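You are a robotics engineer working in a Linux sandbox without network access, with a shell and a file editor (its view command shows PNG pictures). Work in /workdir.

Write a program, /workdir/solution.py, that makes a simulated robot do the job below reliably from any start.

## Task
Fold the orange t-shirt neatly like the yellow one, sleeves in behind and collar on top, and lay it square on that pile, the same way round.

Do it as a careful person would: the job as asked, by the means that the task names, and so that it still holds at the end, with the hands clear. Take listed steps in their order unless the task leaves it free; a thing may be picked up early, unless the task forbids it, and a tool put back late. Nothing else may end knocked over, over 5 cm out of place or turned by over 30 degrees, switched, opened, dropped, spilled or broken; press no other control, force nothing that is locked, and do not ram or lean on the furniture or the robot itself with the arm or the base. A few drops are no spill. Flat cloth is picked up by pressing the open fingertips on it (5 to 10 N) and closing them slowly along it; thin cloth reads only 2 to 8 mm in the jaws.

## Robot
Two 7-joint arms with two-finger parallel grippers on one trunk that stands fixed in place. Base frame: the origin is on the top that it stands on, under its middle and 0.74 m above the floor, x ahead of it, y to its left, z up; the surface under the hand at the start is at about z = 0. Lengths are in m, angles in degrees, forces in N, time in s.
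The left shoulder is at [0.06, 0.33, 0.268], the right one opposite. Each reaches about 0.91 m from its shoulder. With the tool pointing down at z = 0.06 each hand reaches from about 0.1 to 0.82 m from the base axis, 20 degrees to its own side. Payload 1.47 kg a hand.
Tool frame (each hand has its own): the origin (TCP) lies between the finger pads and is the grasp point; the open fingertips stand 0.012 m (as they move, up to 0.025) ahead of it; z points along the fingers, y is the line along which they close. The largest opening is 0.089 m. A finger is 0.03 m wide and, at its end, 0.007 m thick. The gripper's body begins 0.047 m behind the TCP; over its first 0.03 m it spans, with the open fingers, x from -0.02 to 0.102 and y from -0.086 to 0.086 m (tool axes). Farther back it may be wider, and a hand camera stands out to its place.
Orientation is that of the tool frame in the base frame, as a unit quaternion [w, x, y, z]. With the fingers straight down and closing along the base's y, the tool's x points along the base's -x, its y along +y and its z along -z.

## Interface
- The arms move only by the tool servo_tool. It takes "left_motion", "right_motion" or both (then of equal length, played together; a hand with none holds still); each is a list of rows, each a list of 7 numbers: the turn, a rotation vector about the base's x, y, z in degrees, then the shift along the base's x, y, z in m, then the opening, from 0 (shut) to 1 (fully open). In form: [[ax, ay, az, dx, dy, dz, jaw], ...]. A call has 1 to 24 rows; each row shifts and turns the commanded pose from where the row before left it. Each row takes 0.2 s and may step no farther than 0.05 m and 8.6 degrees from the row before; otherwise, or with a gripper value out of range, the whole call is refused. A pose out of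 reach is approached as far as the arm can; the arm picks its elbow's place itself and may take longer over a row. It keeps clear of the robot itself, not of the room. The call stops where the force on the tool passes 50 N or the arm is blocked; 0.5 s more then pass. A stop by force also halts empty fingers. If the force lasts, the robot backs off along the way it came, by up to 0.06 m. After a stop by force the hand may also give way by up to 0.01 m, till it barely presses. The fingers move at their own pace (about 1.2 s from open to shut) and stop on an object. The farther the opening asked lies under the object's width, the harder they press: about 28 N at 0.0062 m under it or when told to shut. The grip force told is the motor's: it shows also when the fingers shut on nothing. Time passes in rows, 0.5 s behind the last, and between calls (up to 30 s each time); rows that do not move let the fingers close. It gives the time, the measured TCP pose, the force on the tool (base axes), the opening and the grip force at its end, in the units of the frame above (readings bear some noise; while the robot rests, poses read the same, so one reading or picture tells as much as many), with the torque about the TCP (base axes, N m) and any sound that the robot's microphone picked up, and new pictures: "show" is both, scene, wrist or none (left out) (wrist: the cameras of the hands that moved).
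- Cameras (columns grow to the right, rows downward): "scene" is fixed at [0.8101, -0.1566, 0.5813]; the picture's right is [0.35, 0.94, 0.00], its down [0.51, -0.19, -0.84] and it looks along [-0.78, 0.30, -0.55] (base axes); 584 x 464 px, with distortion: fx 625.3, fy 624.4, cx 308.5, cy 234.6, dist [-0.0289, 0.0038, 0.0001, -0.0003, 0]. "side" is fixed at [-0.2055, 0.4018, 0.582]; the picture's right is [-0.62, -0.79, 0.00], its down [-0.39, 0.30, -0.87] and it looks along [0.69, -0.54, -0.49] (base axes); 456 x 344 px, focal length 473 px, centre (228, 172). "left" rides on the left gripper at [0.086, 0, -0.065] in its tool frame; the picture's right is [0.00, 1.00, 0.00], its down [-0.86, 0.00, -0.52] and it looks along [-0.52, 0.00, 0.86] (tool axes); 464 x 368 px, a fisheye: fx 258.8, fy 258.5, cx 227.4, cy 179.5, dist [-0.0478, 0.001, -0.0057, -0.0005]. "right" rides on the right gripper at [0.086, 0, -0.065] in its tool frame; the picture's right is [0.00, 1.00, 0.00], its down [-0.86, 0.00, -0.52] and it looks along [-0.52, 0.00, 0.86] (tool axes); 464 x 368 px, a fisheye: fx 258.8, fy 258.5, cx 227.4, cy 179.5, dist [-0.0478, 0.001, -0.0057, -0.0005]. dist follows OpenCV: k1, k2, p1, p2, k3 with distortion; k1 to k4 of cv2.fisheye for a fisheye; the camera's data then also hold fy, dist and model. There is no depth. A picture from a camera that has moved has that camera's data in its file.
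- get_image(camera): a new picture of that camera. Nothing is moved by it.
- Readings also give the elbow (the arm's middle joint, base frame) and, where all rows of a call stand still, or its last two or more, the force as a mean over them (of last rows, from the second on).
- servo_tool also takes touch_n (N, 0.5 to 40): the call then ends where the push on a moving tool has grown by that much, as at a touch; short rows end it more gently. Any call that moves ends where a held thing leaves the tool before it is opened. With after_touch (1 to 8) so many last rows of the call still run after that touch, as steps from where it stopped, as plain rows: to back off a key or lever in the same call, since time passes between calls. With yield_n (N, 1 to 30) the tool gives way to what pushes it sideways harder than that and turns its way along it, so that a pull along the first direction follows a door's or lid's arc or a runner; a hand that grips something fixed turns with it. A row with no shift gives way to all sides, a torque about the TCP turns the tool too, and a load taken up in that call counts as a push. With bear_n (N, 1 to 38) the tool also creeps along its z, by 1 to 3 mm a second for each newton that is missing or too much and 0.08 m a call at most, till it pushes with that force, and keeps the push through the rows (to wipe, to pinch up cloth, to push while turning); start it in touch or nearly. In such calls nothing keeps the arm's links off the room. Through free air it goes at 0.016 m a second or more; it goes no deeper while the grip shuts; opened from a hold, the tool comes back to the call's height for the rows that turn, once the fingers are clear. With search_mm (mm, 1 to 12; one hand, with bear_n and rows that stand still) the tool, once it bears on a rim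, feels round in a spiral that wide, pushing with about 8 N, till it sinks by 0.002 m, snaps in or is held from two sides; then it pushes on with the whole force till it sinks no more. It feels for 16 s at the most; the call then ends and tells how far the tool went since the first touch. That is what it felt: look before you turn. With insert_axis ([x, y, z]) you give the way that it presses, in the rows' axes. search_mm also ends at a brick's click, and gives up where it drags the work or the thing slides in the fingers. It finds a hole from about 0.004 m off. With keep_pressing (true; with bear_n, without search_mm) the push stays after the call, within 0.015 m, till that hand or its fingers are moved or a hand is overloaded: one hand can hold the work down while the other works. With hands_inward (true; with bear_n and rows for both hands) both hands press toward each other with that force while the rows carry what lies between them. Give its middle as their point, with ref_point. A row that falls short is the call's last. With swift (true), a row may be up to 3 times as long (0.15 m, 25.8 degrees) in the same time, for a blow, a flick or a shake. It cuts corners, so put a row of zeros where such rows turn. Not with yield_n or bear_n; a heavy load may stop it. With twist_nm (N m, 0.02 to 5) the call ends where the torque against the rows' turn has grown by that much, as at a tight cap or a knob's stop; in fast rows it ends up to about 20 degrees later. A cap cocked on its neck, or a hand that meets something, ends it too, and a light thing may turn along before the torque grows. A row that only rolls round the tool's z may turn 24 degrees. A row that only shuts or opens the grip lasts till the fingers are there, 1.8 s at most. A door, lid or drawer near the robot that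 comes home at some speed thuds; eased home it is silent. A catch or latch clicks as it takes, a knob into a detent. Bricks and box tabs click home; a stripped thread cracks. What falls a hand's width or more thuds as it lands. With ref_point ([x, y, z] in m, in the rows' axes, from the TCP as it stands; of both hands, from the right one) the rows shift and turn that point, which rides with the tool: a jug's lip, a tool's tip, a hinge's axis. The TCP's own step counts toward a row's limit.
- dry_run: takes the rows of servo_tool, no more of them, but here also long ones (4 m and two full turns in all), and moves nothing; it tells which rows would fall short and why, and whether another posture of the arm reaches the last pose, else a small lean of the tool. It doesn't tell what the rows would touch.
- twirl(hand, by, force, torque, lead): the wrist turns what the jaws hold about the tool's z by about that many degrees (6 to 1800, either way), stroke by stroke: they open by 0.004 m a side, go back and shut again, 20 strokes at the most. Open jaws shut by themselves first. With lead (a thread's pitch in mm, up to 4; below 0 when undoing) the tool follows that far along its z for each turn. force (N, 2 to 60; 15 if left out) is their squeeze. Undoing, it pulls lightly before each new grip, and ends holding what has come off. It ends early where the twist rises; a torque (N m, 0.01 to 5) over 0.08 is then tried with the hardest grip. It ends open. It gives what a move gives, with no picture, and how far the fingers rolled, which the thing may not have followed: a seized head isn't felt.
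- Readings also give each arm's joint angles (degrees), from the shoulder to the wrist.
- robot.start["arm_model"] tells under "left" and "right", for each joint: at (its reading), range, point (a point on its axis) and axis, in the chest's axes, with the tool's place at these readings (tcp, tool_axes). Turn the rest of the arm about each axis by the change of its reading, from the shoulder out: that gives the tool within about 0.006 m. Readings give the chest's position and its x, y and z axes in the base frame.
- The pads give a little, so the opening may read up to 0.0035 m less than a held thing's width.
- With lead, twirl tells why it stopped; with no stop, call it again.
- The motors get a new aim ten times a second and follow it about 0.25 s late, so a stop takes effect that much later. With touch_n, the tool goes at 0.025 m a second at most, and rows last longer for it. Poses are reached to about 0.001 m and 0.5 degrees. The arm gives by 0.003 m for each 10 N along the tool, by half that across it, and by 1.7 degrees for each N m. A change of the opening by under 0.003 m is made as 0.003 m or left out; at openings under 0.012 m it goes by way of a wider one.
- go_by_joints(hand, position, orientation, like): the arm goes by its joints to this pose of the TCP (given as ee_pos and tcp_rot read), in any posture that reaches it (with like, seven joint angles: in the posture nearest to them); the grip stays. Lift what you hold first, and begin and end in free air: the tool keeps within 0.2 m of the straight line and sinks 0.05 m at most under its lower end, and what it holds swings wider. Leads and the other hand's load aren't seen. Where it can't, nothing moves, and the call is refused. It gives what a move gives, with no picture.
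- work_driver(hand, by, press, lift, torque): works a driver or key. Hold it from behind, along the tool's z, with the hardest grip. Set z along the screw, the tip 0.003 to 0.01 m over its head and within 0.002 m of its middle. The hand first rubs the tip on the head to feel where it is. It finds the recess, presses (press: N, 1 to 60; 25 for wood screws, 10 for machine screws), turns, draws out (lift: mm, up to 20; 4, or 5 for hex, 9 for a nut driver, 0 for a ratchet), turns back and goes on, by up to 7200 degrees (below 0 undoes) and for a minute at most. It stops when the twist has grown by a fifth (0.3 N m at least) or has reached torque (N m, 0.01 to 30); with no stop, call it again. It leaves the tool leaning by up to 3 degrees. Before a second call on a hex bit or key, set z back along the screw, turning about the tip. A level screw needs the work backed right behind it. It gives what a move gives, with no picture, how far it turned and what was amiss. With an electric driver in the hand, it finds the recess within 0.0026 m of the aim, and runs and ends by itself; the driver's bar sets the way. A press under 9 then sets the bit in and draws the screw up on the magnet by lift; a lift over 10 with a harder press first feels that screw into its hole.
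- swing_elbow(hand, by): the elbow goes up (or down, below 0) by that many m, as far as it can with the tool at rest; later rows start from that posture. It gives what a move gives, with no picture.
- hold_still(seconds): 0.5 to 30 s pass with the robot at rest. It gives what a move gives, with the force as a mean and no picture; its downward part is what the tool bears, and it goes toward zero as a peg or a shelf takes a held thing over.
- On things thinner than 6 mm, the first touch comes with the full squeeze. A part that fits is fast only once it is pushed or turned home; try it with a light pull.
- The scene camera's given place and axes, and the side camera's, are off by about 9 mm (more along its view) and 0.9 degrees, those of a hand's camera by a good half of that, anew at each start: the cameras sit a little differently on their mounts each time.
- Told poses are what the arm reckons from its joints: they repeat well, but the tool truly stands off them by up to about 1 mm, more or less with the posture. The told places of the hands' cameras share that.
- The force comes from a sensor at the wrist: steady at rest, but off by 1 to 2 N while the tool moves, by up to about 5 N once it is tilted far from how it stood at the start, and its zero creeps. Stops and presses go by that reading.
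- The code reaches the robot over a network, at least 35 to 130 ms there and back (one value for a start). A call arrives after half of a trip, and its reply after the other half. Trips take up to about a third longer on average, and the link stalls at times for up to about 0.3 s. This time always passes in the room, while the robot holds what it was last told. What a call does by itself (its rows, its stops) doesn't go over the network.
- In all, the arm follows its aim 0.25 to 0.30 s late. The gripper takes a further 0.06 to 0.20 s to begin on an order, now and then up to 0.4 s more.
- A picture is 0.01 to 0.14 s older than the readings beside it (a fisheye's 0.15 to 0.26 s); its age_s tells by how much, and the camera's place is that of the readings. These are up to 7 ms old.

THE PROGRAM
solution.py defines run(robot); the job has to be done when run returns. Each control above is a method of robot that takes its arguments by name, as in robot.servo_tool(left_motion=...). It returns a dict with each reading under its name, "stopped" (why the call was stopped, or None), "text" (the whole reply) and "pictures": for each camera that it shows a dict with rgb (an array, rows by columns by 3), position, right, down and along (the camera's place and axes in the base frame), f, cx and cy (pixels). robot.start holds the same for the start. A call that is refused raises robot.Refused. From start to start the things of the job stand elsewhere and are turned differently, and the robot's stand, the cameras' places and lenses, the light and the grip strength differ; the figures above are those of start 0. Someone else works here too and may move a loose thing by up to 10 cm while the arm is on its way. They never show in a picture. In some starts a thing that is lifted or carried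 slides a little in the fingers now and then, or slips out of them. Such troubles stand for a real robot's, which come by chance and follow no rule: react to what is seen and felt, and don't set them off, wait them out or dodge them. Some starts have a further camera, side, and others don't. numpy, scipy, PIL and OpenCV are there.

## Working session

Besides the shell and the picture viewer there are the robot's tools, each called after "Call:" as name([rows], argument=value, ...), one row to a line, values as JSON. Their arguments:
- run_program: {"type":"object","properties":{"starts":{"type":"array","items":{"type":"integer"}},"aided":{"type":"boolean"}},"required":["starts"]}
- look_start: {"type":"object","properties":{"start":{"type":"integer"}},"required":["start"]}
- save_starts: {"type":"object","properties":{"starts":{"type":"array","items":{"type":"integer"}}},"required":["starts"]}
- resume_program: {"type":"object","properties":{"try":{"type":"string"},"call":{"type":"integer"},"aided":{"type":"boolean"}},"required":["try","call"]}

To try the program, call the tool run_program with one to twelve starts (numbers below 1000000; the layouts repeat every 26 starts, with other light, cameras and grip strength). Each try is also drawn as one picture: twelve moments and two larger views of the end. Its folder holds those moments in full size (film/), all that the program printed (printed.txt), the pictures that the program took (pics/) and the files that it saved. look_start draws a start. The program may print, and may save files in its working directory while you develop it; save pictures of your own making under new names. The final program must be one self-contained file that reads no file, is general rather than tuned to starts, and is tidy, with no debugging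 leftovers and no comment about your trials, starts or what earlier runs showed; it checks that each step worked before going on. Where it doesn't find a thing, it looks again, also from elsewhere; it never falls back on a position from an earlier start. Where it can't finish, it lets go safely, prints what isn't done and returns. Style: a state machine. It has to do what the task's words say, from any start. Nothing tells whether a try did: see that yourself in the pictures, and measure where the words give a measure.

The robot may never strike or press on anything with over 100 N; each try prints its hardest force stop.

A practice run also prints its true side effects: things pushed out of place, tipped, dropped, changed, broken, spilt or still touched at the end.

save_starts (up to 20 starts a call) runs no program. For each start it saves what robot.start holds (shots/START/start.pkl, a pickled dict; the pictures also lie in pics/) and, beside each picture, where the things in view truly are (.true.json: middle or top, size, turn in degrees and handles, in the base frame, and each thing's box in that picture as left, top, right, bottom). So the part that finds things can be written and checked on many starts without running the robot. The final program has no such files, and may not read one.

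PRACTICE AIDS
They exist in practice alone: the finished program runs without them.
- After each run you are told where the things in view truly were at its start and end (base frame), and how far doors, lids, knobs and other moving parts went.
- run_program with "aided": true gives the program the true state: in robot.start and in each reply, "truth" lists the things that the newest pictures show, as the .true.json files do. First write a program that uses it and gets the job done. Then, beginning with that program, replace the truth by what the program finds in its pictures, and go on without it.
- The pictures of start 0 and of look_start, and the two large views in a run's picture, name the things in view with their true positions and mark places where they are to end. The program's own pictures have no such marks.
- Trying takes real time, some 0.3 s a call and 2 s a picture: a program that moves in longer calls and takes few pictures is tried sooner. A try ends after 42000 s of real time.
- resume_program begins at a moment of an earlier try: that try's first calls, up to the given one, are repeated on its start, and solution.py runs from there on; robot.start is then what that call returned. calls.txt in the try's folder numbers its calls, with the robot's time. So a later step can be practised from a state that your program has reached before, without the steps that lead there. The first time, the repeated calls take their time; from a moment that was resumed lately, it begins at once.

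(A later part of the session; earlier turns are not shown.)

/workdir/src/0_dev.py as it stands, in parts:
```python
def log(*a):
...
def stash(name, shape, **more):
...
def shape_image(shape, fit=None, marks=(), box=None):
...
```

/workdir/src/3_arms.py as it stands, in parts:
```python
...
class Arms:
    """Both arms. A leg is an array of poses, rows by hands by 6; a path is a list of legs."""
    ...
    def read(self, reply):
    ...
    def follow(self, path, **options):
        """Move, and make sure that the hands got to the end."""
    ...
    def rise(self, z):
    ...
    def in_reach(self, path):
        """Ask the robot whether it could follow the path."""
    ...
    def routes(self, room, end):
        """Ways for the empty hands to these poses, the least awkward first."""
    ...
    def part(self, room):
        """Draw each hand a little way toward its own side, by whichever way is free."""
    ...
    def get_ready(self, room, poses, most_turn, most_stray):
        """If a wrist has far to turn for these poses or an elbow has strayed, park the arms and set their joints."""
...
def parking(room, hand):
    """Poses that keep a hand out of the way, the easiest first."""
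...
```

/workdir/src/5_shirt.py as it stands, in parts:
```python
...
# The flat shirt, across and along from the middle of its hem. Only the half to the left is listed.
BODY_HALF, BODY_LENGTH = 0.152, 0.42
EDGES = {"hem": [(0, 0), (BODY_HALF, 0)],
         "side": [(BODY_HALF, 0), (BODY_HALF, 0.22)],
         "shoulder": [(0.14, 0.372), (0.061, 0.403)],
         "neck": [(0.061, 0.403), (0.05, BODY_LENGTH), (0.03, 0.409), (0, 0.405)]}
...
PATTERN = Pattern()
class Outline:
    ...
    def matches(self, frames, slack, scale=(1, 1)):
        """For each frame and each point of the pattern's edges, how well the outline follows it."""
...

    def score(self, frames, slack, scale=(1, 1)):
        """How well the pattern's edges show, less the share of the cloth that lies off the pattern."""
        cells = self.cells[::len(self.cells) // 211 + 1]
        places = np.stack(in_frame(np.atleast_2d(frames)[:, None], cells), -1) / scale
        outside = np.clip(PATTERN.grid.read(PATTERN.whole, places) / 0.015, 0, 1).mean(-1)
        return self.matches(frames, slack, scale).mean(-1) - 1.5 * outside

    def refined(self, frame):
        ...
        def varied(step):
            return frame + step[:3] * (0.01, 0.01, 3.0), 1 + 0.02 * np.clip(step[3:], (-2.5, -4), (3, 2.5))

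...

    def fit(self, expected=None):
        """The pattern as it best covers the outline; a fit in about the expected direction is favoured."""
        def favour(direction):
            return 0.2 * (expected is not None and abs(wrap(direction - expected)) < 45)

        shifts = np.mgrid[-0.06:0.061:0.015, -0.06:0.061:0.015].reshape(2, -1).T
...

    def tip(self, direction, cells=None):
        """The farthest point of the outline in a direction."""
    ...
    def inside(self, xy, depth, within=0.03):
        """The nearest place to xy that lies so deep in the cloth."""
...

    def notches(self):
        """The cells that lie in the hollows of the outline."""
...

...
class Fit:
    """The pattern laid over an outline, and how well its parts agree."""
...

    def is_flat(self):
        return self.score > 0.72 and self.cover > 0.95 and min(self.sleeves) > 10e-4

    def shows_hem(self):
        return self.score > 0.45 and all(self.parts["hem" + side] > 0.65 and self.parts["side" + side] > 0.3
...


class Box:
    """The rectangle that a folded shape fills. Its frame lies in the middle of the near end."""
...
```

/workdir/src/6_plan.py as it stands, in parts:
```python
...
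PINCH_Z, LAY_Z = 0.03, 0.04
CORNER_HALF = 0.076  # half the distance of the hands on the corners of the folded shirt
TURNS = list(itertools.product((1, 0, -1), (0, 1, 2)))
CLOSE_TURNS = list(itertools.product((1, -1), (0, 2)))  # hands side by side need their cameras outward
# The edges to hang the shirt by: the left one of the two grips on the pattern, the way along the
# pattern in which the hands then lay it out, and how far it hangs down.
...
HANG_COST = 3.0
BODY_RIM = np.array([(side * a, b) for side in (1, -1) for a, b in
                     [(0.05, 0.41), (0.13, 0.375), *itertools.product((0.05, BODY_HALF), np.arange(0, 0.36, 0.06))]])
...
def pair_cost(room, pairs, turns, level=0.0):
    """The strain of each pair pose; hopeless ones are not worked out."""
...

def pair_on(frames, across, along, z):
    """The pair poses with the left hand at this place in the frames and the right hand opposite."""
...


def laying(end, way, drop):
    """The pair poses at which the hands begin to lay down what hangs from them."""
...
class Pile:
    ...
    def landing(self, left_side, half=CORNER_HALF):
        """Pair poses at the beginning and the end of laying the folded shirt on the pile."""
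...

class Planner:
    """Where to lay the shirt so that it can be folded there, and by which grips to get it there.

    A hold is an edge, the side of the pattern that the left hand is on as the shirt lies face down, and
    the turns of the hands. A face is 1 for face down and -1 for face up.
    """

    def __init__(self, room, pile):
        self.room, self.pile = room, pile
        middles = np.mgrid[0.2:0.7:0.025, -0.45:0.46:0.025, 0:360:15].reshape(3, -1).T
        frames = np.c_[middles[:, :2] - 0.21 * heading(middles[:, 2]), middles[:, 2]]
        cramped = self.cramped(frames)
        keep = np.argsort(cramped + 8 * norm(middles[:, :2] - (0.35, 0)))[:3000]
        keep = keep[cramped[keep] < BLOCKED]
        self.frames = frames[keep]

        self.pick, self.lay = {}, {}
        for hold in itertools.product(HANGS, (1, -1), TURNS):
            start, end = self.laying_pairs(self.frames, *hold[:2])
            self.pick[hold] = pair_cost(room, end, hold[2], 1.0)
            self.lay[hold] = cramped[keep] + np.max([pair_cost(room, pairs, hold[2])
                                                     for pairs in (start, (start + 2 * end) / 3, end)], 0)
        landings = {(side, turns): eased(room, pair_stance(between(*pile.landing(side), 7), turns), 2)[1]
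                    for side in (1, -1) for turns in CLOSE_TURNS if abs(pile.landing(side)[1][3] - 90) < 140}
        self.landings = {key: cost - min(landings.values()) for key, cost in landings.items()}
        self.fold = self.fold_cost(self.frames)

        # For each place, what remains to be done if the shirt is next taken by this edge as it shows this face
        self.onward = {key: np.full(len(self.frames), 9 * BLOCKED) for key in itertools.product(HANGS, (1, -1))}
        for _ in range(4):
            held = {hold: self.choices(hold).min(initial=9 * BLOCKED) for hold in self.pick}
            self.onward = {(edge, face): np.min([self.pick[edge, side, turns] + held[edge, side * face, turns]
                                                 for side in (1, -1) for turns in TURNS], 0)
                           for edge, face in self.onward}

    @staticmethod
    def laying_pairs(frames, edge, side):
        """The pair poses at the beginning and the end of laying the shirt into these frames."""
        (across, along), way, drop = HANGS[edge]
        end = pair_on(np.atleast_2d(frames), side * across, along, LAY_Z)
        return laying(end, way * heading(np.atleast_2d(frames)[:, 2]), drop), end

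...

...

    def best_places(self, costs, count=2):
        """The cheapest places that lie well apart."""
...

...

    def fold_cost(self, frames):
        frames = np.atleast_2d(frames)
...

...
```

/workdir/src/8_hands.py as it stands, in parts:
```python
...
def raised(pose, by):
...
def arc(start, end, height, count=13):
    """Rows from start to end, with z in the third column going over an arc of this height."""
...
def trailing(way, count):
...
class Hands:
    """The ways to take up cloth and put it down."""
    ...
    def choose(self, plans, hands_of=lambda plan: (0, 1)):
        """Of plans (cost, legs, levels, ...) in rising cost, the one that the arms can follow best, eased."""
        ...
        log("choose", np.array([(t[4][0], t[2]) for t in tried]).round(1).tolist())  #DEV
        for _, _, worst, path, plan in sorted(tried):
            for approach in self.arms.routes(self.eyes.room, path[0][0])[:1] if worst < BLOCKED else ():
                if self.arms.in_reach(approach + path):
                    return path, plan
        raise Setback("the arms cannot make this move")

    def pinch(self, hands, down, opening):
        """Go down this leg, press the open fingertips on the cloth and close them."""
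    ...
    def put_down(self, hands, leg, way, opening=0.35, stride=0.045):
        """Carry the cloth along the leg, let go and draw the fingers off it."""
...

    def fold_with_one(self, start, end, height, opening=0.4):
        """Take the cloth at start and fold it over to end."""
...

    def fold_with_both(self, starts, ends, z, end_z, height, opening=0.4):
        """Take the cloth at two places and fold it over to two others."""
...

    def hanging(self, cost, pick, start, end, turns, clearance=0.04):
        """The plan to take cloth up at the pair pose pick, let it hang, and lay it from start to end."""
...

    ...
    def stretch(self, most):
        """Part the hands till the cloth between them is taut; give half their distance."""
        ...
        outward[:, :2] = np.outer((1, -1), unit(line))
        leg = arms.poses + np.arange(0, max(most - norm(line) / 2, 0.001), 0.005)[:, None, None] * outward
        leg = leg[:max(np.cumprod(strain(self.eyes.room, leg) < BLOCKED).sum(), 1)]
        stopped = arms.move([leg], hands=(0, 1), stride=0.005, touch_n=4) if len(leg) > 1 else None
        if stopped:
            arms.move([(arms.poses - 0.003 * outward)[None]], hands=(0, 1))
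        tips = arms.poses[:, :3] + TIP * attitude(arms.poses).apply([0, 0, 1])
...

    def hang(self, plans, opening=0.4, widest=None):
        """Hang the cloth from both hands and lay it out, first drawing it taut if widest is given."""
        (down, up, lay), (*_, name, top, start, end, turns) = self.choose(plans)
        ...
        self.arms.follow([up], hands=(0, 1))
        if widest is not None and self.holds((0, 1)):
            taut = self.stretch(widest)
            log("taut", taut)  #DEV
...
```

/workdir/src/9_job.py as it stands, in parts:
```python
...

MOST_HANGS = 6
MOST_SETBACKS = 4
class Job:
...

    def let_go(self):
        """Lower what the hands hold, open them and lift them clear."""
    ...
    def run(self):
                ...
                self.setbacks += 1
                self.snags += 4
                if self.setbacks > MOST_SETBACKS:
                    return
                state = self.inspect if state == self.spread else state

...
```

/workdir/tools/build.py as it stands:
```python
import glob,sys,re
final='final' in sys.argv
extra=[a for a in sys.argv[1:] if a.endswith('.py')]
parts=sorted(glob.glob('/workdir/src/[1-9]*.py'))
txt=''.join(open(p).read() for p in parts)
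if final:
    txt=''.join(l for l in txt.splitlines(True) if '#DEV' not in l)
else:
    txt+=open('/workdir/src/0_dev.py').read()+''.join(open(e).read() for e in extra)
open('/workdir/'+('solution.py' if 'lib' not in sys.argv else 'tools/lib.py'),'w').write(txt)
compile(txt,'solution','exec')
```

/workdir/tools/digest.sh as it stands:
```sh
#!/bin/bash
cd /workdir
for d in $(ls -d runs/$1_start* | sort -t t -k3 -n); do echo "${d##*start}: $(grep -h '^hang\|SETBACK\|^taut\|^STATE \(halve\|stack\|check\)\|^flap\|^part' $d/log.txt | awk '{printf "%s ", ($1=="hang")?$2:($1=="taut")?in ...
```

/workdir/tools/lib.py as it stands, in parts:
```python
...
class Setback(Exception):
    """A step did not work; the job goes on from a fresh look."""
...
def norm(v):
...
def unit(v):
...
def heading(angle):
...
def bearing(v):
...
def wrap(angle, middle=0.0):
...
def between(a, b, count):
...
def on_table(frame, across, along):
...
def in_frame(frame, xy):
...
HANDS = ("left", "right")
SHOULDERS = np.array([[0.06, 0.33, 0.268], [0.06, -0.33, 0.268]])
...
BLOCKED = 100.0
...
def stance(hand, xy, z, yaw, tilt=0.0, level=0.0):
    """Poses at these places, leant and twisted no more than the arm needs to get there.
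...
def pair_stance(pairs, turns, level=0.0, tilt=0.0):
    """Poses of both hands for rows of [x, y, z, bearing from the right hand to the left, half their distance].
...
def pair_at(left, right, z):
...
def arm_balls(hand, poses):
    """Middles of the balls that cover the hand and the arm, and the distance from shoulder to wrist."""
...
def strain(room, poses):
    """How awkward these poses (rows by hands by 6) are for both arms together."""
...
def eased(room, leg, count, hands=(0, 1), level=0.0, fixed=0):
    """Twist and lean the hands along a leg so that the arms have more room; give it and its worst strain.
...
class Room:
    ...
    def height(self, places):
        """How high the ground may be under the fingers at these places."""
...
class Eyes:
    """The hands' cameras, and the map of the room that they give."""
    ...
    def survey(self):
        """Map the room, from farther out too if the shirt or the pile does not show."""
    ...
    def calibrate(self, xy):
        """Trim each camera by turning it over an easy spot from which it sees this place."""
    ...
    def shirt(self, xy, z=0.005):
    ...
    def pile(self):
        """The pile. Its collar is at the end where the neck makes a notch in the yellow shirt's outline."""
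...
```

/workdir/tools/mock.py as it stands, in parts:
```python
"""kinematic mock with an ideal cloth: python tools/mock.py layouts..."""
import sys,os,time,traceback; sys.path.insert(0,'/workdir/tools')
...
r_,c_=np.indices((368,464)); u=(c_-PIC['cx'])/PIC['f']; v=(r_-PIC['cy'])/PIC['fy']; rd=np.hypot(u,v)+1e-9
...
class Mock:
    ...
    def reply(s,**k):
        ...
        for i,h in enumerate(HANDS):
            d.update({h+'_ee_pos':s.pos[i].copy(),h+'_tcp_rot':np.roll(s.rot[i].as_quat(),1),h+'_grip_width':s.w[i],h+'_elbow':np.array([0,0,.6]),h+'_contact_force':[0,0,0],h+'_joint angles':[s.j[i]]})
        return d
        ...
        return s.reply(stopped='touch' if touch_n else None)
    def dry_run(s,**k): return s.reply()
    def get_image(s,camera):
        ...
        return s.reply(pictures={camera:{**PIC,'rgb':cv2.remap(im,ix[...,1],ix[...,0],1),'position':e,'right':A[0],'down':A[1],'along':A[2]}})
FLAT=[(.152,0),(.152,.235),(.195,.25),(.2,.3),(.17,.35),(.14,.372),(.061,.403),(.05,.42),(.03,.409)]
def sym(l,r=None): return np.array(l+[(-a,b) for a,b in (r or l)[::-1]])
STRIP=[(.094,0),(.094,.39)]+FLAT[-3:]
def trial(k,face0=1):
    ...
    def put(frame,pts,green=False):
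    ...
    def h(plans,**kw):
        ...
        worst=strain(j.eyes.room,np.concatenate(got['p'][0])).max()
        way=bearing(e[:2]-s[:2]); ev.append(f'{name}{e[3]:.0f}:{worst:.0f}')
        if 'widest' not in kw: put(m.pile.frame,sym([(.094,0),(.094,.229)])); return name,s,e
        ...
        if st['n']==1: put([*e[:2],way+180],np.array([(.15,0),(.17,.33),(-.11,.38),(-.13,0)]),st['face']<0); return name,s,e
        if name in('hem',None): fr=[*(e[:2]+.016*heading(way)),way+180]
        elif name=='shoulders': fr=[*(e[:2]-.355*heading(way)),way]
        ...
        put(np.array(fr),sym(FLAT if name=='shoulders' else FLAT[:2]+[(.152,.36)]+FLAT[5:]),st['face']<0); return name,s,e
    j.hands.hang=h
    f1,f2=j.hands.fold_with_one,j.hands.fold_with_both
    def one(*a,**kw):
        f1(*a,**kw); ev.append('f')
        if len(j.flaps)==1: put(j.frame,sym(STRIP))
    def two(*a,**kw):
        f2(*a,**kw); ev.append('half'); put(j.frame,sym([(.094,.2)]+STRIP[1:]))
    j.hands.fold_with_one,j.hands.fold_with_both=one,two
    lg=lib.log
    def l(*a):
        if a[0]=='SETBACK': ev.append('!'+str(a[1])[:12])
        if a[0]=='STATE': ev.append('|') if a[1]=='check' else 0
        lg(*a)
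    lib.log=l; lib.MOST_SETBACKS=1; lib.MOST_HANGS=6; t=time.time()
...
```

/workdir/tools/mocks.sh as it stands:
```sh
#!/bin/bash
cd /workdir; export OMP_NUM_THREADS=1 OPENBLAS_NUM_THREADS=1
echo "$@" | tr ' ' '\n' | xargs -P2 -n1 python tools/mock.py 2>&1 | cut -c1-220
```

View /workdir/view/a.png

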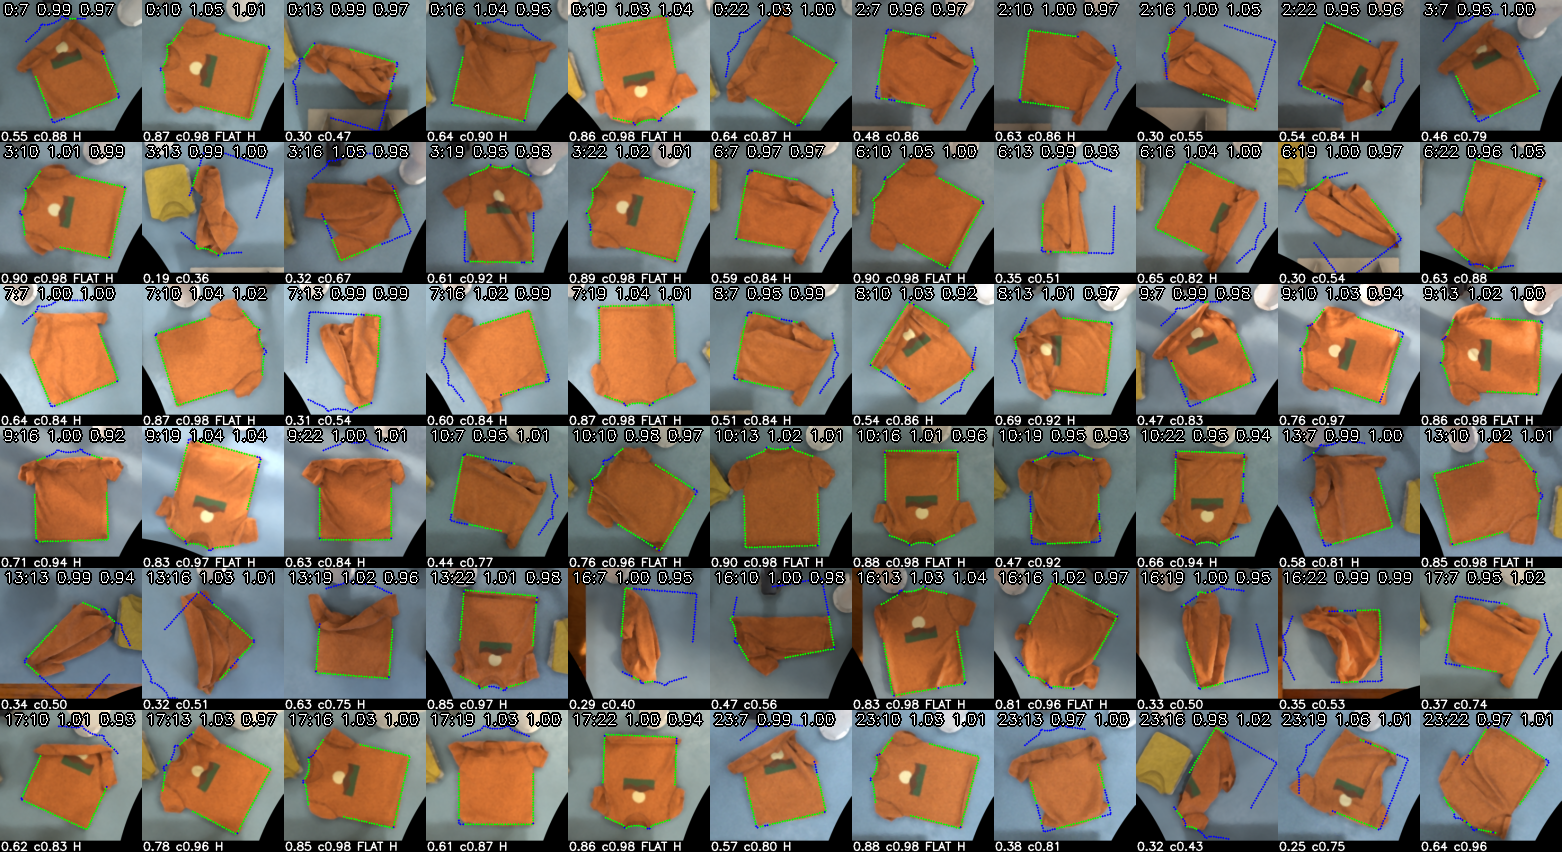

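```bash
cd /workdir; cat > /tmp/ed.py <<'EOF'
def sub(f,a,b,n=1):
    t=open(f).read(); assert t.count(a)>=1,(f,a[:50]); open(f,'w').write(t.replace(a,b) if n==0 else t.replace(a,b,n))
def cut(f,a,b,new):
    t=open(f).read(); i=t.index(a); j=t.index(b,i) if b else len(t); open(f,'w').write(t[:i]+new+t[j:])
EOF
python - <<'EOF'
import sys; sys.path.insert(0,'/tmp')
from ed import *
f='src/5_shirt.py'
sub(f,'BODY_HALF, BODY_LENGTH = 0.152, 0.42','BODY_HALF, BODY_LENGTH = 0.156, 0.42')
sub(f,'(0.14, 0.372), (0.061, 0.403)]','(0.143, 0.372), (0.062, 0.403)]')
sub(f,'(0.061, 0.403)','(0.062, 0.403)',0)
sub(f,'(-2.5, -4), (3, 2.5)','(-3, -4), (2, 2.5)')
cut(f,'    def score(self','    def fit(self','''    def score(self, frames, slack, scale=(1, 1), folded=()):
        """How well the pattern's edges show, but for its folded sides, less the share of cloth that lies off it."""
        cells = self.cells[::len(self.cells) // 211 + 1]
        places = np.stack(in_frame(np.atleast_2d(frames)[:, None], cells), -1) / scale
        outside = np.clip(PATTERN.grid.read(PATTERN.whole, places) / 0.015, 0, 1).mean(-1)
        showing = (np.outer(folded, PATTERN.points[:, 0]) < 0.07).all(0)
        return self.matches(frames, slack, scale)[:, showing].mean(-1) - 1.5 * outside

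    def refined(self, frame, scale=(1, 1), folded=()):
        """The best fit near a frame; as the cloth may be a little stretched or gathered, its scale may vary."""
        def varied(step):
            return frame + step[:3] * (0.01, 0.01, 3.0), np.clip(scale + 0.02 * step[3:], (0.94, 0.92), (1.04, 1.05))

        def misfit(step):
            moved, scaled = varied(step)
            return (0.05 if folded else 0.002) * (step[3:] ** 2).sum() - self.score(moved, 0.012, scaled, folded)[0]

        found = optimize.minimize(misfit, np.zeros(5), method="Nelder-Mead",
                                  options={"initial_simplex": np.r_[np.zeros((1, 5)), np.eye(5)], "xatol": 0.05})
        return Fit(self, *varied(found.x), -found.fun)

''')
cut(f,'    def is_flat(self)','    def shows_hem','''    def is_flat(self, least_score):
        return self.score > least_score and self.cover > 0.95 and min(self.sleeves) > 8e-4

''')
sub(f,'''    def notches(self):''','''    def reach(self, frame, side, low, high):
        """How far the cloth reaches out to this side of the frame, between two places along it."""
        across, along = in_frame(frame, self.rim)
        return (side * across)[(along > low) & (along < high)].max(initial=0) + self.grid.cell / 2

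    def notches(self):''')

f='src/6_plan.py'
cut(f,'# The edges to hang','BODY_RIM','''# The ways to hang the shirt: the left one of the two grips on the pattern, the way along the pattern in
# which the hands then lay it out, and how far it hangs down. A blind hold is reckoned as one near the top.
HANGS = {"hem": ((0.14, 0.016), -1, 0.41), "blind": ((0.125, 0.355), 1, 0.36)}
HANG_COST = 4.0
FLAP_GRIPS = np.array([(0.142, 0.02), (0.195, 0.29)])  # at the corner of the hem and at the end of the sleeve
''')
sub(f,'''def pair_on(frames''','''def eased_cost(room, pairs, turns, level=0.0):
    """The same, where the hands may twist and lean to make room."""
    cost = pair_cost(room, pairs, turns, level)
    for row in np.flatnonzero((cost >= BLOCKED) & (cost < 5 * BLOCKED)):
        cost[row] = eased(room, pair_stance(np.atleast_2d(pairs)[[row, row]], turns, level), 2, level=level)[1]
    return cost


def pair_on(frames''')
cut(f,'class Planner:','    def best_places','''class Planner:
    """Where to lay the shirt so that it can be folded there, and by which grips to get it there.

    A hold is the side of the pattern that the left hand is on as the shirt lies face down, and the turns
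    of the hands. A face is 1 for face down and -1 for face up.
    """

    def __init__(self, room, pile):
        self.room, self.pile = room, pile
        lattice = np.mgrid[0.2:0.7:0.025, -0.45:0.46:0.025, 0:360:15]
        middles = lattice.reshape(3, -1).T
        frames = np.c_[middles[:, :2] - 0.21 * heading(middles[:, 2]), middles[:, 2]]
        cramped = self.cramped(frames)
        keep = np.argsort(cramped + 8 * norm(middles[:, :2] - (0.35, 0)))[:3000]
        keep = keep[cramped[keep] < BLOCKED]
        self.frames = frames[keep]

        def with_margin(costs):
            """Raise the costs of places whose neighbours are bad, as the cloth falls only roughly as planned."""
            sums = np.zeros((2, len(frames)))
            sums[0, keep], sums[1, keep] = np.minimum(costs, BLOCKED), 1
            total, count = (ndimage.uniform_filter(part.reshape(lattice.shape[1:]), 3, mode="wrap") for part in sums)
            return costs + 0.15 * total.ravel()[keep] / count.ravel()[keep]

        holds = list(itertools.product((1, -1), TURNS))
        pick, self.lay = {}, {}
        for grip, (side, turns) in itertools.product(HANGS, holds):
            start, end = self.laying_pairs(self.frames, grip, side)
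            self.lay[grip, side, turns] = cramped[keep] + np.max([pair_cost(room, pairs, turns) for pairs in
                                                                  (start, (start + 2 * end) / 3, end)], 0)
            if grip == "hem":
                pick[side, turns] = with_margin(pair_cost(room, end, turns, 1.0))
        landings = {(side, turns): eased(room, pair_stance(between(*pile.landing(side), 7), turns), 2)[1]
                    for side in (1, -1) for turns in CLOSE_TURNS if abs(pile.landing(side)[1][3] - 90) < 140}
        self.landings = {key: cost - min(landings.values()) for key, cost in landings.items()}
        self.fold = with_margin(self.fold_cost(self.frames))

        # For each face and place, what remains to be done if the shirt is next hung by its hem
        self.onward = {face: np.full(len(self.frames), 9 * BLOCKED) for face in (1, -1)}
        for _ in range(3):
            held = {hold: self.choices(*hold).min(initial=9 * BLOCKED) for hold in holds}
            self.onward = {face: np.min([pick[side, turns] + held[side * face, turns] for side, turns in holds], 0)
                           for face in (1, -1)}

    @staticmethod
    def laying_pairs(frames, grip, side):
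        """The pair poses at the beginning and the end of laying the shirt into these frames."""
        (across, along), way, drop = HANGS[grip]
        end = pair_on(np.atleast_2d(frames), side * across, along, LAY_Z)
        return laying(end, way * heading(np.atleast_2d(frames)[:, 2]), drop), end

    def choices(self, side, turns):
        """For each place where a shirt held by its hem may be laid, face down and face up, the cost of all the rest."""
        return HANG_COST + np.array([self.lay["hem", side, turns] + np.minimum(self.fold, self.onward[1]),
                                     self.lay["hem", -side, turns] + self.onward[-1]])

    def blind_choices(self, turns):
        """The same for a hold on unknown places, which is taken to leave the hem trailing, either side up."""
        rests = np.array([self.onward[face] for face in (1, -1)])
        rest = np.minimum(rests, rests.min() + 20).mean(0) + rests.min(0) - rests.min()
        return HANG_COST + np.array([self.lay["blind", side, turns] + rest for side in (1, -1)])

''')
cut(f,'    def fold_cost',None,'''    def fold_cost(self, frames, cost_of=pair_cost):
        """How awkward it is to fold in both sides, to halve the shirt and to move it to the pile from these frames."""
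        frames = np.atleast_2d(frames)

        def move(start, end, turns):
            return np.maximum(cost_of(self.room, start, turns, 1.0), cost_of(self.room, end, turns))

        total = 0
        for side in (1, -1):
            picks = [on_table(frames, side * across, along) for across, along in FLAP_GRIPS]
            puts = [on_table(frames, side * (self.pile.width - across), along) for across, along in FLAP_GRIPS]
            total += np.min([move(pair_at(*picks[::order], PINCH_Z), pair_at(*puts[::order], LAY_Z), turns)
                             for order, turns in itertools.product((1, -1), TURNS)], 0)
        halving, moving = [], []
        for side, turns in itertools.product((1, -1), CLOSE_TURNS):
            hem, middle, top = (pair_on(frames, side * CORNER_HALF, along, LAY_Z) for along in (0.015, 0.2, 0.38))
            halving.append(move(hem, top, turns))
            moving.append(cost_of(self.room, middle, turns, 1.0) + self.landings.get((-side, turns), 5 * BLOCKED))
        return total + np.min(halving, 0) + np.min(moving, 0)
''')

f='src/8_hands.py'
sub(f,'''        for _, _, worst, path, plan in sorted(tried):
            for approach in self.arms.routes(self.eyes.room, path[0][0])[:1] if worst < BLOCKED else ():
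                if self.arms.in_reach(approach + path):
                    return path, plan
''','''        for _, _, worst, path, plan in sorted(tried):
            if worst < BLOCKED:
                self.arms.get_ready(self.eyes.room, path[0][0], 45, 0.09)
                if any(self.arms.in_reach(approach + path)
                       for approach in self.arms.routes(self.eyes.room, path[0][0])[:2]):
                    return path, plan
''')
cut(f,'    def fold_with_both','    def hanging','''    def fold(self, starts, ends, heights):
        """Take the cloth at two points and fold it over to two others, in arcs of these heights."""
        room, way = self.eyes.room, (ends - starts).mean(0)[:2]
        arcs = np.stack([arc(*parts) for parts in zip(starts, ends, heights)], 1)
        level = np.linspace(1, 0, len(arcs))
        plans = []
        for order, turns in itertools.product((1, -1), TURNS):
            points = arcs[:, ::order]
            over = pair_at(points[:, 0, :2], points[:, 1, :2], 0.0)
            over[:, 2], over[:, 3] = points[..., 2].mean(1), wrap(over[:, 3], over[0, 3])
            legs = [pair_stance(between(raised(over[0], 0.05), over[0], 3), turns, 1.0),
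                    pair_stance(over, turns, level, trailing(way, len(over)))]
            legs[1][..., 2] = points[..., 2]
            plans.append((pair_cost(room, over[[0, -1]], turns).max() / BLOCKED, legs, [1, level]))
        (down, over), _ = self.choose(sorted(plans, key=lambda plan: plan[0])[:3])
        self.pinch((0, 1), down, 0.4)
        self.put_down((0, 1), over, way, stride=0.03)

''')
cut(f,'    def fold_with_one','    def fold(self','''    def drag(self, start, end):
        """Take the cloth at one point and carry it to another, with whichever hand can do that better."""
        room, way = self.eyes.room, end[:2] - start[:2]
        rows = np.r_[between(raised(start, 0.05), start, 3), arc(start, end, 0.3)]
        level = np.r_[1, 1, 1, np.linspace(1, 0, len(rows) - 3)]
        plans = []
        for hand, turn in itertools.product((0, 1), (180, 130, 230)):
            poses = stance(hand, rows[:, :2], rows[:, 2], bearing(rows[:, :2] - SHOULDERS[hand, :2]) + turn, 0.0, level)
            legs = [np.stack([poses, np.tile(aside, (len(poses), 1))][::1 - 2 * hand], 1)
                    for aside in parking(room, 1 - hand)]
            costs = [strain(room, leg).max() for leg in legs]
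            leg = legs[np.argmin(np.round(costs))]
            plans.append((min(costs) / BLOCKED, [leg[:3], leg[3:]], [1, level[3:]], hand))
        (down, over), (*_, hand) = self.choose(sorted(plans, key=lambda plan: plan[0]), lambda plan: plan[3:])
        self.pinch((hand,), down, 0.4)
        self.put_down((hand,), over, way)

''')
sub(f,'''0.001), 0.005)[:, None, None]''','''0.001), 0.0025)[:, None, None]''')
sub(f,'''stride=0.005, touch_n=4)''','''stride=0.0025, touch_n=3)''')
sub(f,'''(arms.poses - 0.003 * outward)''','''(arms.poses - 0.002 * outward)''')
sub(f,'''widest=None):
        """Hang the cloth from both hands and lay it out, first drawing it taut if widest is given."""''','''widest=()):
        """Hang the cloth from both hands and lay it out, first drawing it taut if its grip is among the widest."""''')
sub(f,'''        if widest is not None and self.holds((0, 1)):
            taut = self.stretch(widest)''','''        if name in widest and self.holds((0, 1)):
            taut = self.stretch(widest[name])''')

f='src/9_job.py'
cut(f,'MOST_HANGS','    def let_go','''MOST_HANGS = 5
MOST_SETBACKS = 4
WIDEST = {"hem": 0.15, "blind": 0.18}  # half the distance to which the hands part to draw the shirt taut


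class Job:
    """A state machine: each state checks what the last one left, does one step and names the state to follow."""

    def __init__(self, robot):
        self.arms = Arms(robot)
        self.eyes = Eyes(self.arms)
        self.hands = Hands(self.arms, self.eyes)
        self.pile = self.planner = self.shape = self.fit = self.frame = None
        self.history = []  # the grips of the hangs since the shirt was last in disorder
        self.laid = None  # the direction in which the last hang should have left it
        self.folded = []  # its sides that are folded in
        self.hangs = self.setbacks = self.snags = 0
        self.random = np.random.default_rng(1)

    def prepare(self):
        self.arms.rise(0.38)
        self.eyes.survey()
        room = self.eyes.room
        if not (room.shirt.any() and room.pile.any()):
            raise Setback("the shirt or the pile is not to be seen")
        self.eyes.calibrate((room.middle(room.shirt) + room.middle(room.pile)) / 2)
        return self.inspect

    def take_stock(self):
        """Map the room anew and measure the pile."""
        self.eyes.survey()
        if not (self.eyes.room.shirt.any() and self.eyes.room.pile.any()):
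            raise Setback("the shirt or the pile is not to be seen")
        self.pile = self.eyes.pile()
        self.eyes.room.pile_top = self.pile.top

    def inspect(self):
        """Tell whether the shirt lies flat and face down, at a place where it can be folded."""
        self.take_stock()
        self.planner = Planner(self.eyes.room, self.pile)
        self.shape = self.eyes.shirt(self.eyes.room.middle(self.eyes.room.shirt))
        self.fit = fit = self.shape.fit(self.laid)
        keep("look", shape_image(self.shape, fit))  #DEV
        stash("look", self.shape, fit=(fit.frame, fit.scale), room={k: v.astype(np.float16) if getattr(v, "dtype", 0) == np.float32 else v for k, v in vars(self.eyes.room).items()}, pile=vars(self.pile))  #DEV
        log("fit", fit.frame, fit.scale, fit.score, fit.cover, np.array(fit.sleeves) * 1e4, "print", self.shape.shows_print, np.array([v for k, v in sorted(fit.parts.items())]).round(1), "foldcost", self.planner.fold_cost(fit.frame)[0])  #DEV
        if (self.lies_flat() and not self.shape.shows_print
                and self.planner.fold_cost(fit.frame, eased_cost)[0] < BLOCKED):
            self.folded, self.history, self.laid = [], [], None
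            return self.fold_side
        return self.spread if self.hangs < MOST_HANGS else None

    def lies_flat(self):
        return self.fit.is_flat(max(0.83 - 0.02 * self.history.count("hem"), 0.74))

    def grips(self):
        """Pairs of places to hang the shirt by: the kind of grip, the places, and a doubt."""
        shape, fit = self.shape, self.fit
        in_vain = 0 if self.lies_flat() else len(list(itertools.takewhile("hem".__eq__, self.history[::-1])))
        across, along = HANGS["hem"][0]
        if fit.shows_hem() or fit.score > 0.55 and fit.cover > 0.8:
            corners = on_table(fit.frame, np.array([1, -1]) * across * fit.scale[0], along)
            yield "hem", [shape.inside(corner, 0.013) for corner in corners], 12 * in_vain
        elif self.history[-1:] == ["blind"]:
            yield "hem", [shape.inside(shape.tip(heading(self.laid + turn)), 0.013) for turn in (135, -135)], 0
        tips = [shape.inside(corner, 0.015) for corner in shape.corners()]
        pairs = sorted(itertools.combinations(tips, 2), key=lambda pair: -norm(pair[0] - pair[1]))
        for rank, (a, b) in enumerate(pairs[:4 + self.snags]):
            yield "blind", [a, b], 30 + 5 * rank

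    def hang_plans(self, grips):
        """Ways to hang and lay the shirt, the most promising first."""
        room, planner, face = self.eyes.room, self.planner, -1 if self.shape.shows_print else 1
        options = []
        for (grip, places, doubt), side, turns in itertools.product(grips, (1, -1), TURNS):
            pick = pair_at(*places[::side], PINCH_Z + room.height(places))
            strained = pair_cost(room, pick, turns, 1.0)[0]
            if pick[4] < 0.06 or strained > 4 * BLOCKED:
                continue
            doubt += min(strained, 12 + strained / 20) + 200 * room.height(places) + self.random.uniform(0, 8 * self.snags)
            sides, choices = (((side * face, -side * face), planner.choices(side * face, turns)) if grip == "hem"
                              else ((1, -1), planner.blind_choices(turns)))
            for laid_side, costs in zip(sides, choices):
                options += [(doubt + costs[place], grip, pick, laid_side, turns, planner.frames[place])
                            for place in planner.best_places(costs)]
        for cost, grip, pick, side, turns, frame in sorted(options, key=lambda option: option[0]):
            start, end = planner.laying_pairs(frame, grip, side)
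            cost, legs, levels, *rest = self.hands.hanging(cost, pick, start[0], end[0], turns)
            yield cost, legs, levels, grip, *rest

    def spread(self):
        """Hang the shirt from both hands and lay it out again."""
        if self.snags >= 2:
            return self.fetch
        plans = self.hang_plans(list(self.grips()))
        history, self.history, self.laid = self.history, [], None
        self.hangs += 1
        grip, start, end = self.hands.hang(plans, widest=WIDEST)
        self.history, self.laid = history + [grip], bearing(HANGS[grip][1] * (end - start)[:2])
        self.snags = 0
        return self.inspect

    def fetch(self):
        """Where both hands cannot get at the shirt, pull it to the roomiest place with one."""
        shape, room = self.shape, self.eyes.room
        places = self.planner.frames
        if not len(places):
            raise Setback("there is no room to spread the shirt")
        middles = on_table(places, 0, 0.21)
        goal = middles[np.argmin(self.planner.cramped(places) + 20 * norm(middles - (0.38, 0)))]
        tips = [shape.inside(corner, 0.015) for corner in shape.corners()]
        start = max(tips, key=lambda tip: min(room.grid.read(room.floor, tip), 0.1) + self.random.uniform(0, 0.03))
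        self.snags, self.history, self.laid = 0, [], None
        self.hangs += 1
        self.hands.drag(np.r_[start, PINCH_Z + room.height(start)], np.r_[goal + 0.1 * unit(goal - start), 0.06])
        return self.inspect

    def fold_side(self):
        """Take a corner of the hem and the sleeve above it, and fold that side over onto the back."""
        half = self.pile.width / 2
        shape = self.eyes.shirt(on_table(self.fit.frame, 0, 0.21))
        self.fit = fit = shape.refined(self.fit.frame, self.fit.scale, self.folded)
        frame = fit.frame
        log("side", frame, fit.scale, fit.score, "extents", [[round(1000 * shape.reach(frame, s, u - 0.01, u + 0.01)) for u in (0.02, 0.08, 0.14, 0.2, 0.26, 0.32, 0.36)] for s in (1, -1)], in_frame(frame, shape.rim)[1].min(), in_frame(frame, shape.rim)[1].max())  #DEV
        if fit.score < 0.5:
            return self.inspect
        side = -self.folded[0] if self.folded else 1
        along = in_frame(frame, shape.rim)[1]
        corner = on_table(frame, side * (shape.reach(frame, side, 0.01, 0.05) - 0.014), 0.02)
        cuff = shape.tip(heading(frame[2] + side * 80), shape.rim[(along > 0.25) & (along < 0.33)])
        starts = np.array([shape.inside(place, 0.013) for place in (corner, cuff)])
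        across, along = in_frame(frame, starts)
        ends = on_table(frame, side * (2 * half - np.array([0.006, 0.0])) - across, along)
        log("flap", side, across, along, "to", in_frame(frame, ends)[0])  #DEV
        keep("flap", shape_image(shape, fit, marks=[*starts, *ends]))  #DEV
        stash("flap", shape, fit=(fit.frame, fit.scale))  #DEV
        self.hands.fold(np.c_[starts, (PINCH_Z, PINCH_Z)], np.c_[ends, (LAY_Z, LAY_Z + 0.004)], 0.38 * norm(ends - starts))
        self.folded.append(side)
        return self.halve if len(self.folded) == 2 else self.fold_side

    def halve(self):
        """Fold the hem up to the shoulders."""
        shape = self.eyes.shirt(on_table(self.fit.frame, 0, 0.21), 0.01)
        box = Box(shape, self.fit.frame[2])
        length = box.length + box.proud[0]
        log("strip", box.frame, box.width, box.length, box.fill, box.proud, "extents", [[round(1000 * shape.reach(self.fit.frame, s, u - 0.01, u + 0.01)) for u in (0.02, 0.08, 0.14, 0.2, 0.26, 0.32, 0.36)] for s in (1, -1)])  #DEV
        keep("strip", shape_image(shape, box=box))  #DEV
        stash("strip", shape, fit=(self.fit.frame, self.fit.scale))  #DEV
        crease = length - self.pile.length + 0.006
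        across = np.array([side * max(shape.reach(box.frame, side, 0.01, 0.04) - 0.02, 0.068) for side in (1, -1)])
        starts = on_table(box.frame, across, 0.014)
        ends = on_table(box.frame, across, min(2 * crease - 0.014, length - 0.045))
        self.hands.fold(np.c_[starts, (PINCH_Z + 0.002,) * 2], np.c_[ends, (0.05, 0.05)], (0.135, 0.135))
        self.frame = np.r_[on_table(box.frame, 0, crease), box.frame[2]]
        return self.stack

    def stack(self):
        """Take the folded shirt by its folded edge and turn it over onto the pile."""
        self.take_stock()
        shape = self.eyes.shirt(on_table(self.frame, 0, 0.11), 0.012)
        box = Box(shape, self.frame[2])
        log("packet", box.frame, box.width, box.length, box.fill, box.proud)  #DEV
        keep("packet", shape_image(shape, box=box))  #DEV
        stash("packet", shape, frame=self.frame)  #DEV
        half = max(box.width / 2 - 0.018, 0.066)
        plans = []
        for side, turns in itertools.product((1, -1), CLOSE_TURNS):
            pick = pair_on(box.frame, side * half, 0.016, PINCH_Z + 0.006)
            start, end = self.pile.landing(-side, half)
            if max(abs(pick[3] - 90), abs(end[3] - 90)) < 140:
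                cost = pair_cost(self.eyes.room, np.array([pick, start, end]), turns).max() / BLOCKED
                cost, legs, levels, *rest = self.hands.hanging(cost, pick, start, end, turns)
                plans.append((cost, legs, levels, "packet", *rest))
        self.hands.hang(sorted(plans, key=lambda plan: plan[0]), opening=0.55)
        return self.check

    def check(self):
        shape = self.eyes.shirt(self.pile.middle, self.pile.top + 0.01)
        box = Box(shape, self.pile.frame[2])
        log("result", np.array(in_frame(self.pile.frame, box.frame[:2])), wrap(box.frame[2] - self.pile.frame[2]), box.width, box.length, box.fill, box.proud)  #DEV
        keep("result", shape_image(shape, box=self.pile))  #DEV
        stash("result", shape, pile=vars(self.pile))  #DEV
        return None

''')
sub(f,'self.snags += 4','self.snags += 1')
sub(f,'state = self.inspect if state == self.spread else state','state = self.inspect if state in (self.spread, self.fetch) else state')

# ---- mock
f='tools/mock.py'
sub(f,"h+'_elbow':np.array([0,0,.6])","h+'_elbow':s.elbow(i)")
sub(f,"h+'_joint angles':[s.j[i]]","h+'_joint angles':[0,0,0,0,0,0,s.j[i]]")
sub(f,"    def dry_run(s","""    def elbow(s,i):
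        a=s.rot[i].apply([0,0,1]); return arm_balls(i,np.array([[*s.pos[i],0,*(unit(a[:2])*np.degrees(np.arccos(min(-a[2],1))))]]))[0][0,-2]
    def go_by_joints(s,hand,position,orientation,like):
        i=HANDS.index(hand); s.pos[i]=np.array(position); s.rot[i]=Rotation.from_quat(np.roll(orientation,-1)); s.j[i]=like[-1]; s.t+=2; return s.reply()
    def dry_run(s""")
cut(f,"        if name in('hem',None)","    j.hands.hang=h","""        fr=[*(e[:2]+.016*heading(way)),way+180] if name=='hem' else [*(e[:2]-.355*heading(way)),way]
        put(np.array(fr),sym(FLAT),st['face']<0); return name,s,e
""")
cut(f,"    f1,f2=j.hands","    lg=lib.log","""    f2=j.hands.fold
    def two(*a,**kw):
        ch=j.hands.choose; got={}
        def c(*a):
            r=ch(*a); got['p']=r; return r
        j.hands.choose=c
        try: f2(*a,**kw)
        finally: j.hands.choose=ch
        n=len(j.folded); ev.append('%s:%.0f'%('ffh'[n],strain(j.eyes.room,np.concatenate(got['p'][0])).max()))
        put(j.fit.frame,[sym(STRIP,FLAT),sym(STRIP),sym([(.094,.2)]+STRIP[1:])][n])
    j.hands.fold=two
""")
sub(f,"FLAT=[(.152,0),(.152,.235)","FLAT=[(.156,0),(.156,.235)")
sub(f,"ev.append(f'{name}{e[3]:.0f}:{worst:.0f}')","ev.append(f'{name[0]}{e[3]:.0f}:{worst:.0f}')")
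EOF
python tools/build.py lib; time bash tools/mocks.sh 0 0u 1 2 3 4 5 6 7 8 9 10 11 12 13 14 15 16 17 18 19 20 21 22
```

```text
0 -1 19s sim 192 b120:0 h-0:1 f:1 f:1 h:2 p109:1 |
0 1 19s sim 176 b120:0 h150:1 f:1 f:1 h:1 p109:1 |
2 1 18s sim 194 b150:1 h15:1 f:1 f:1 h:2 p95:2 |
1 1 27s sim 228 b30:2 h75:106 h75:2 h60:2 h60:2 h60:2
3 1 18s sim 197 b120:1 h165:1 f:1 f:1 h:1 p100:1 |
4 1 21s sim 166 b150:0 h150:2 f:1 f:1 h:1 !the arms can !the arms can
5 1 13s sim 122 b75:1 h-0:2 !a shirt does !a shirt does
6 1 18s sim 207 b150:1 h165:3 f:1 f:1 h:3 p86:1 |
7 1 24s sim 237 b90:1 h-0:1 h15:1 f:1 f:1 h:1 p123:1 |
8 1 20s sim 190 b150:0 h150:2 f:1 f:1 h:1 p103:1 |
9 1 19s sim 180 b120:0 h150:1 f:1 f:1 h:0 p90:1 |
10 1 17s sim 204 b165:1 h165:2 f:1 f:1 h:3 p121:1 |
12 1 19s sim 210 b165:1 h120:2 f:1 f:2 h:1 p120:1 |
11 1 37s sim 243 b75:1 h90:1 h90:1 h90:1 h90:1 h90:1
14 1 8s sim 78 b120:1 !the arms can !the arms can
13 1 20s sim 227 b15:1 h30:2 h30:2 f:1 f:1 h:1 p82:1 |
15 1 20s sim 105 b90:1 h75:1 !the arms can !the arms can
16 1 25s sim 235 b105:1 h-0:1 h15:1 f:1 f:1 h:2 p81:2 |
18 1 8s sim 48 !the arms can !the arms can
19 1 14s sim 78 b210:3 !the arms can !the arms can
17 1 35s sim 277 b165:1 h180:1 h180:1 h180:1 h180:1 h180:1
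20 1 19s sim 210 b165:1 h90:1 f:1 f:1 h:1 p101:1 |
21 1 33s sim 207 b120:1 h105:103 h105:1 h105:1 h105:1 h105:1
22 1 34s sim 207 b30:1 !the arms can h75:3 h75:2 h75:2 h75:2
real	4m30.192s
user	8m34.812s
sys	0m2.101s
```

```bash
cd /workdir; python tools/build.py
cp /tmp/ed.py tools/ed.py; sed -i 's/(\$1=="flap")?"f"/($1=="flap")?"f"/' tools/digest.sh
```

```text
(no output)
```

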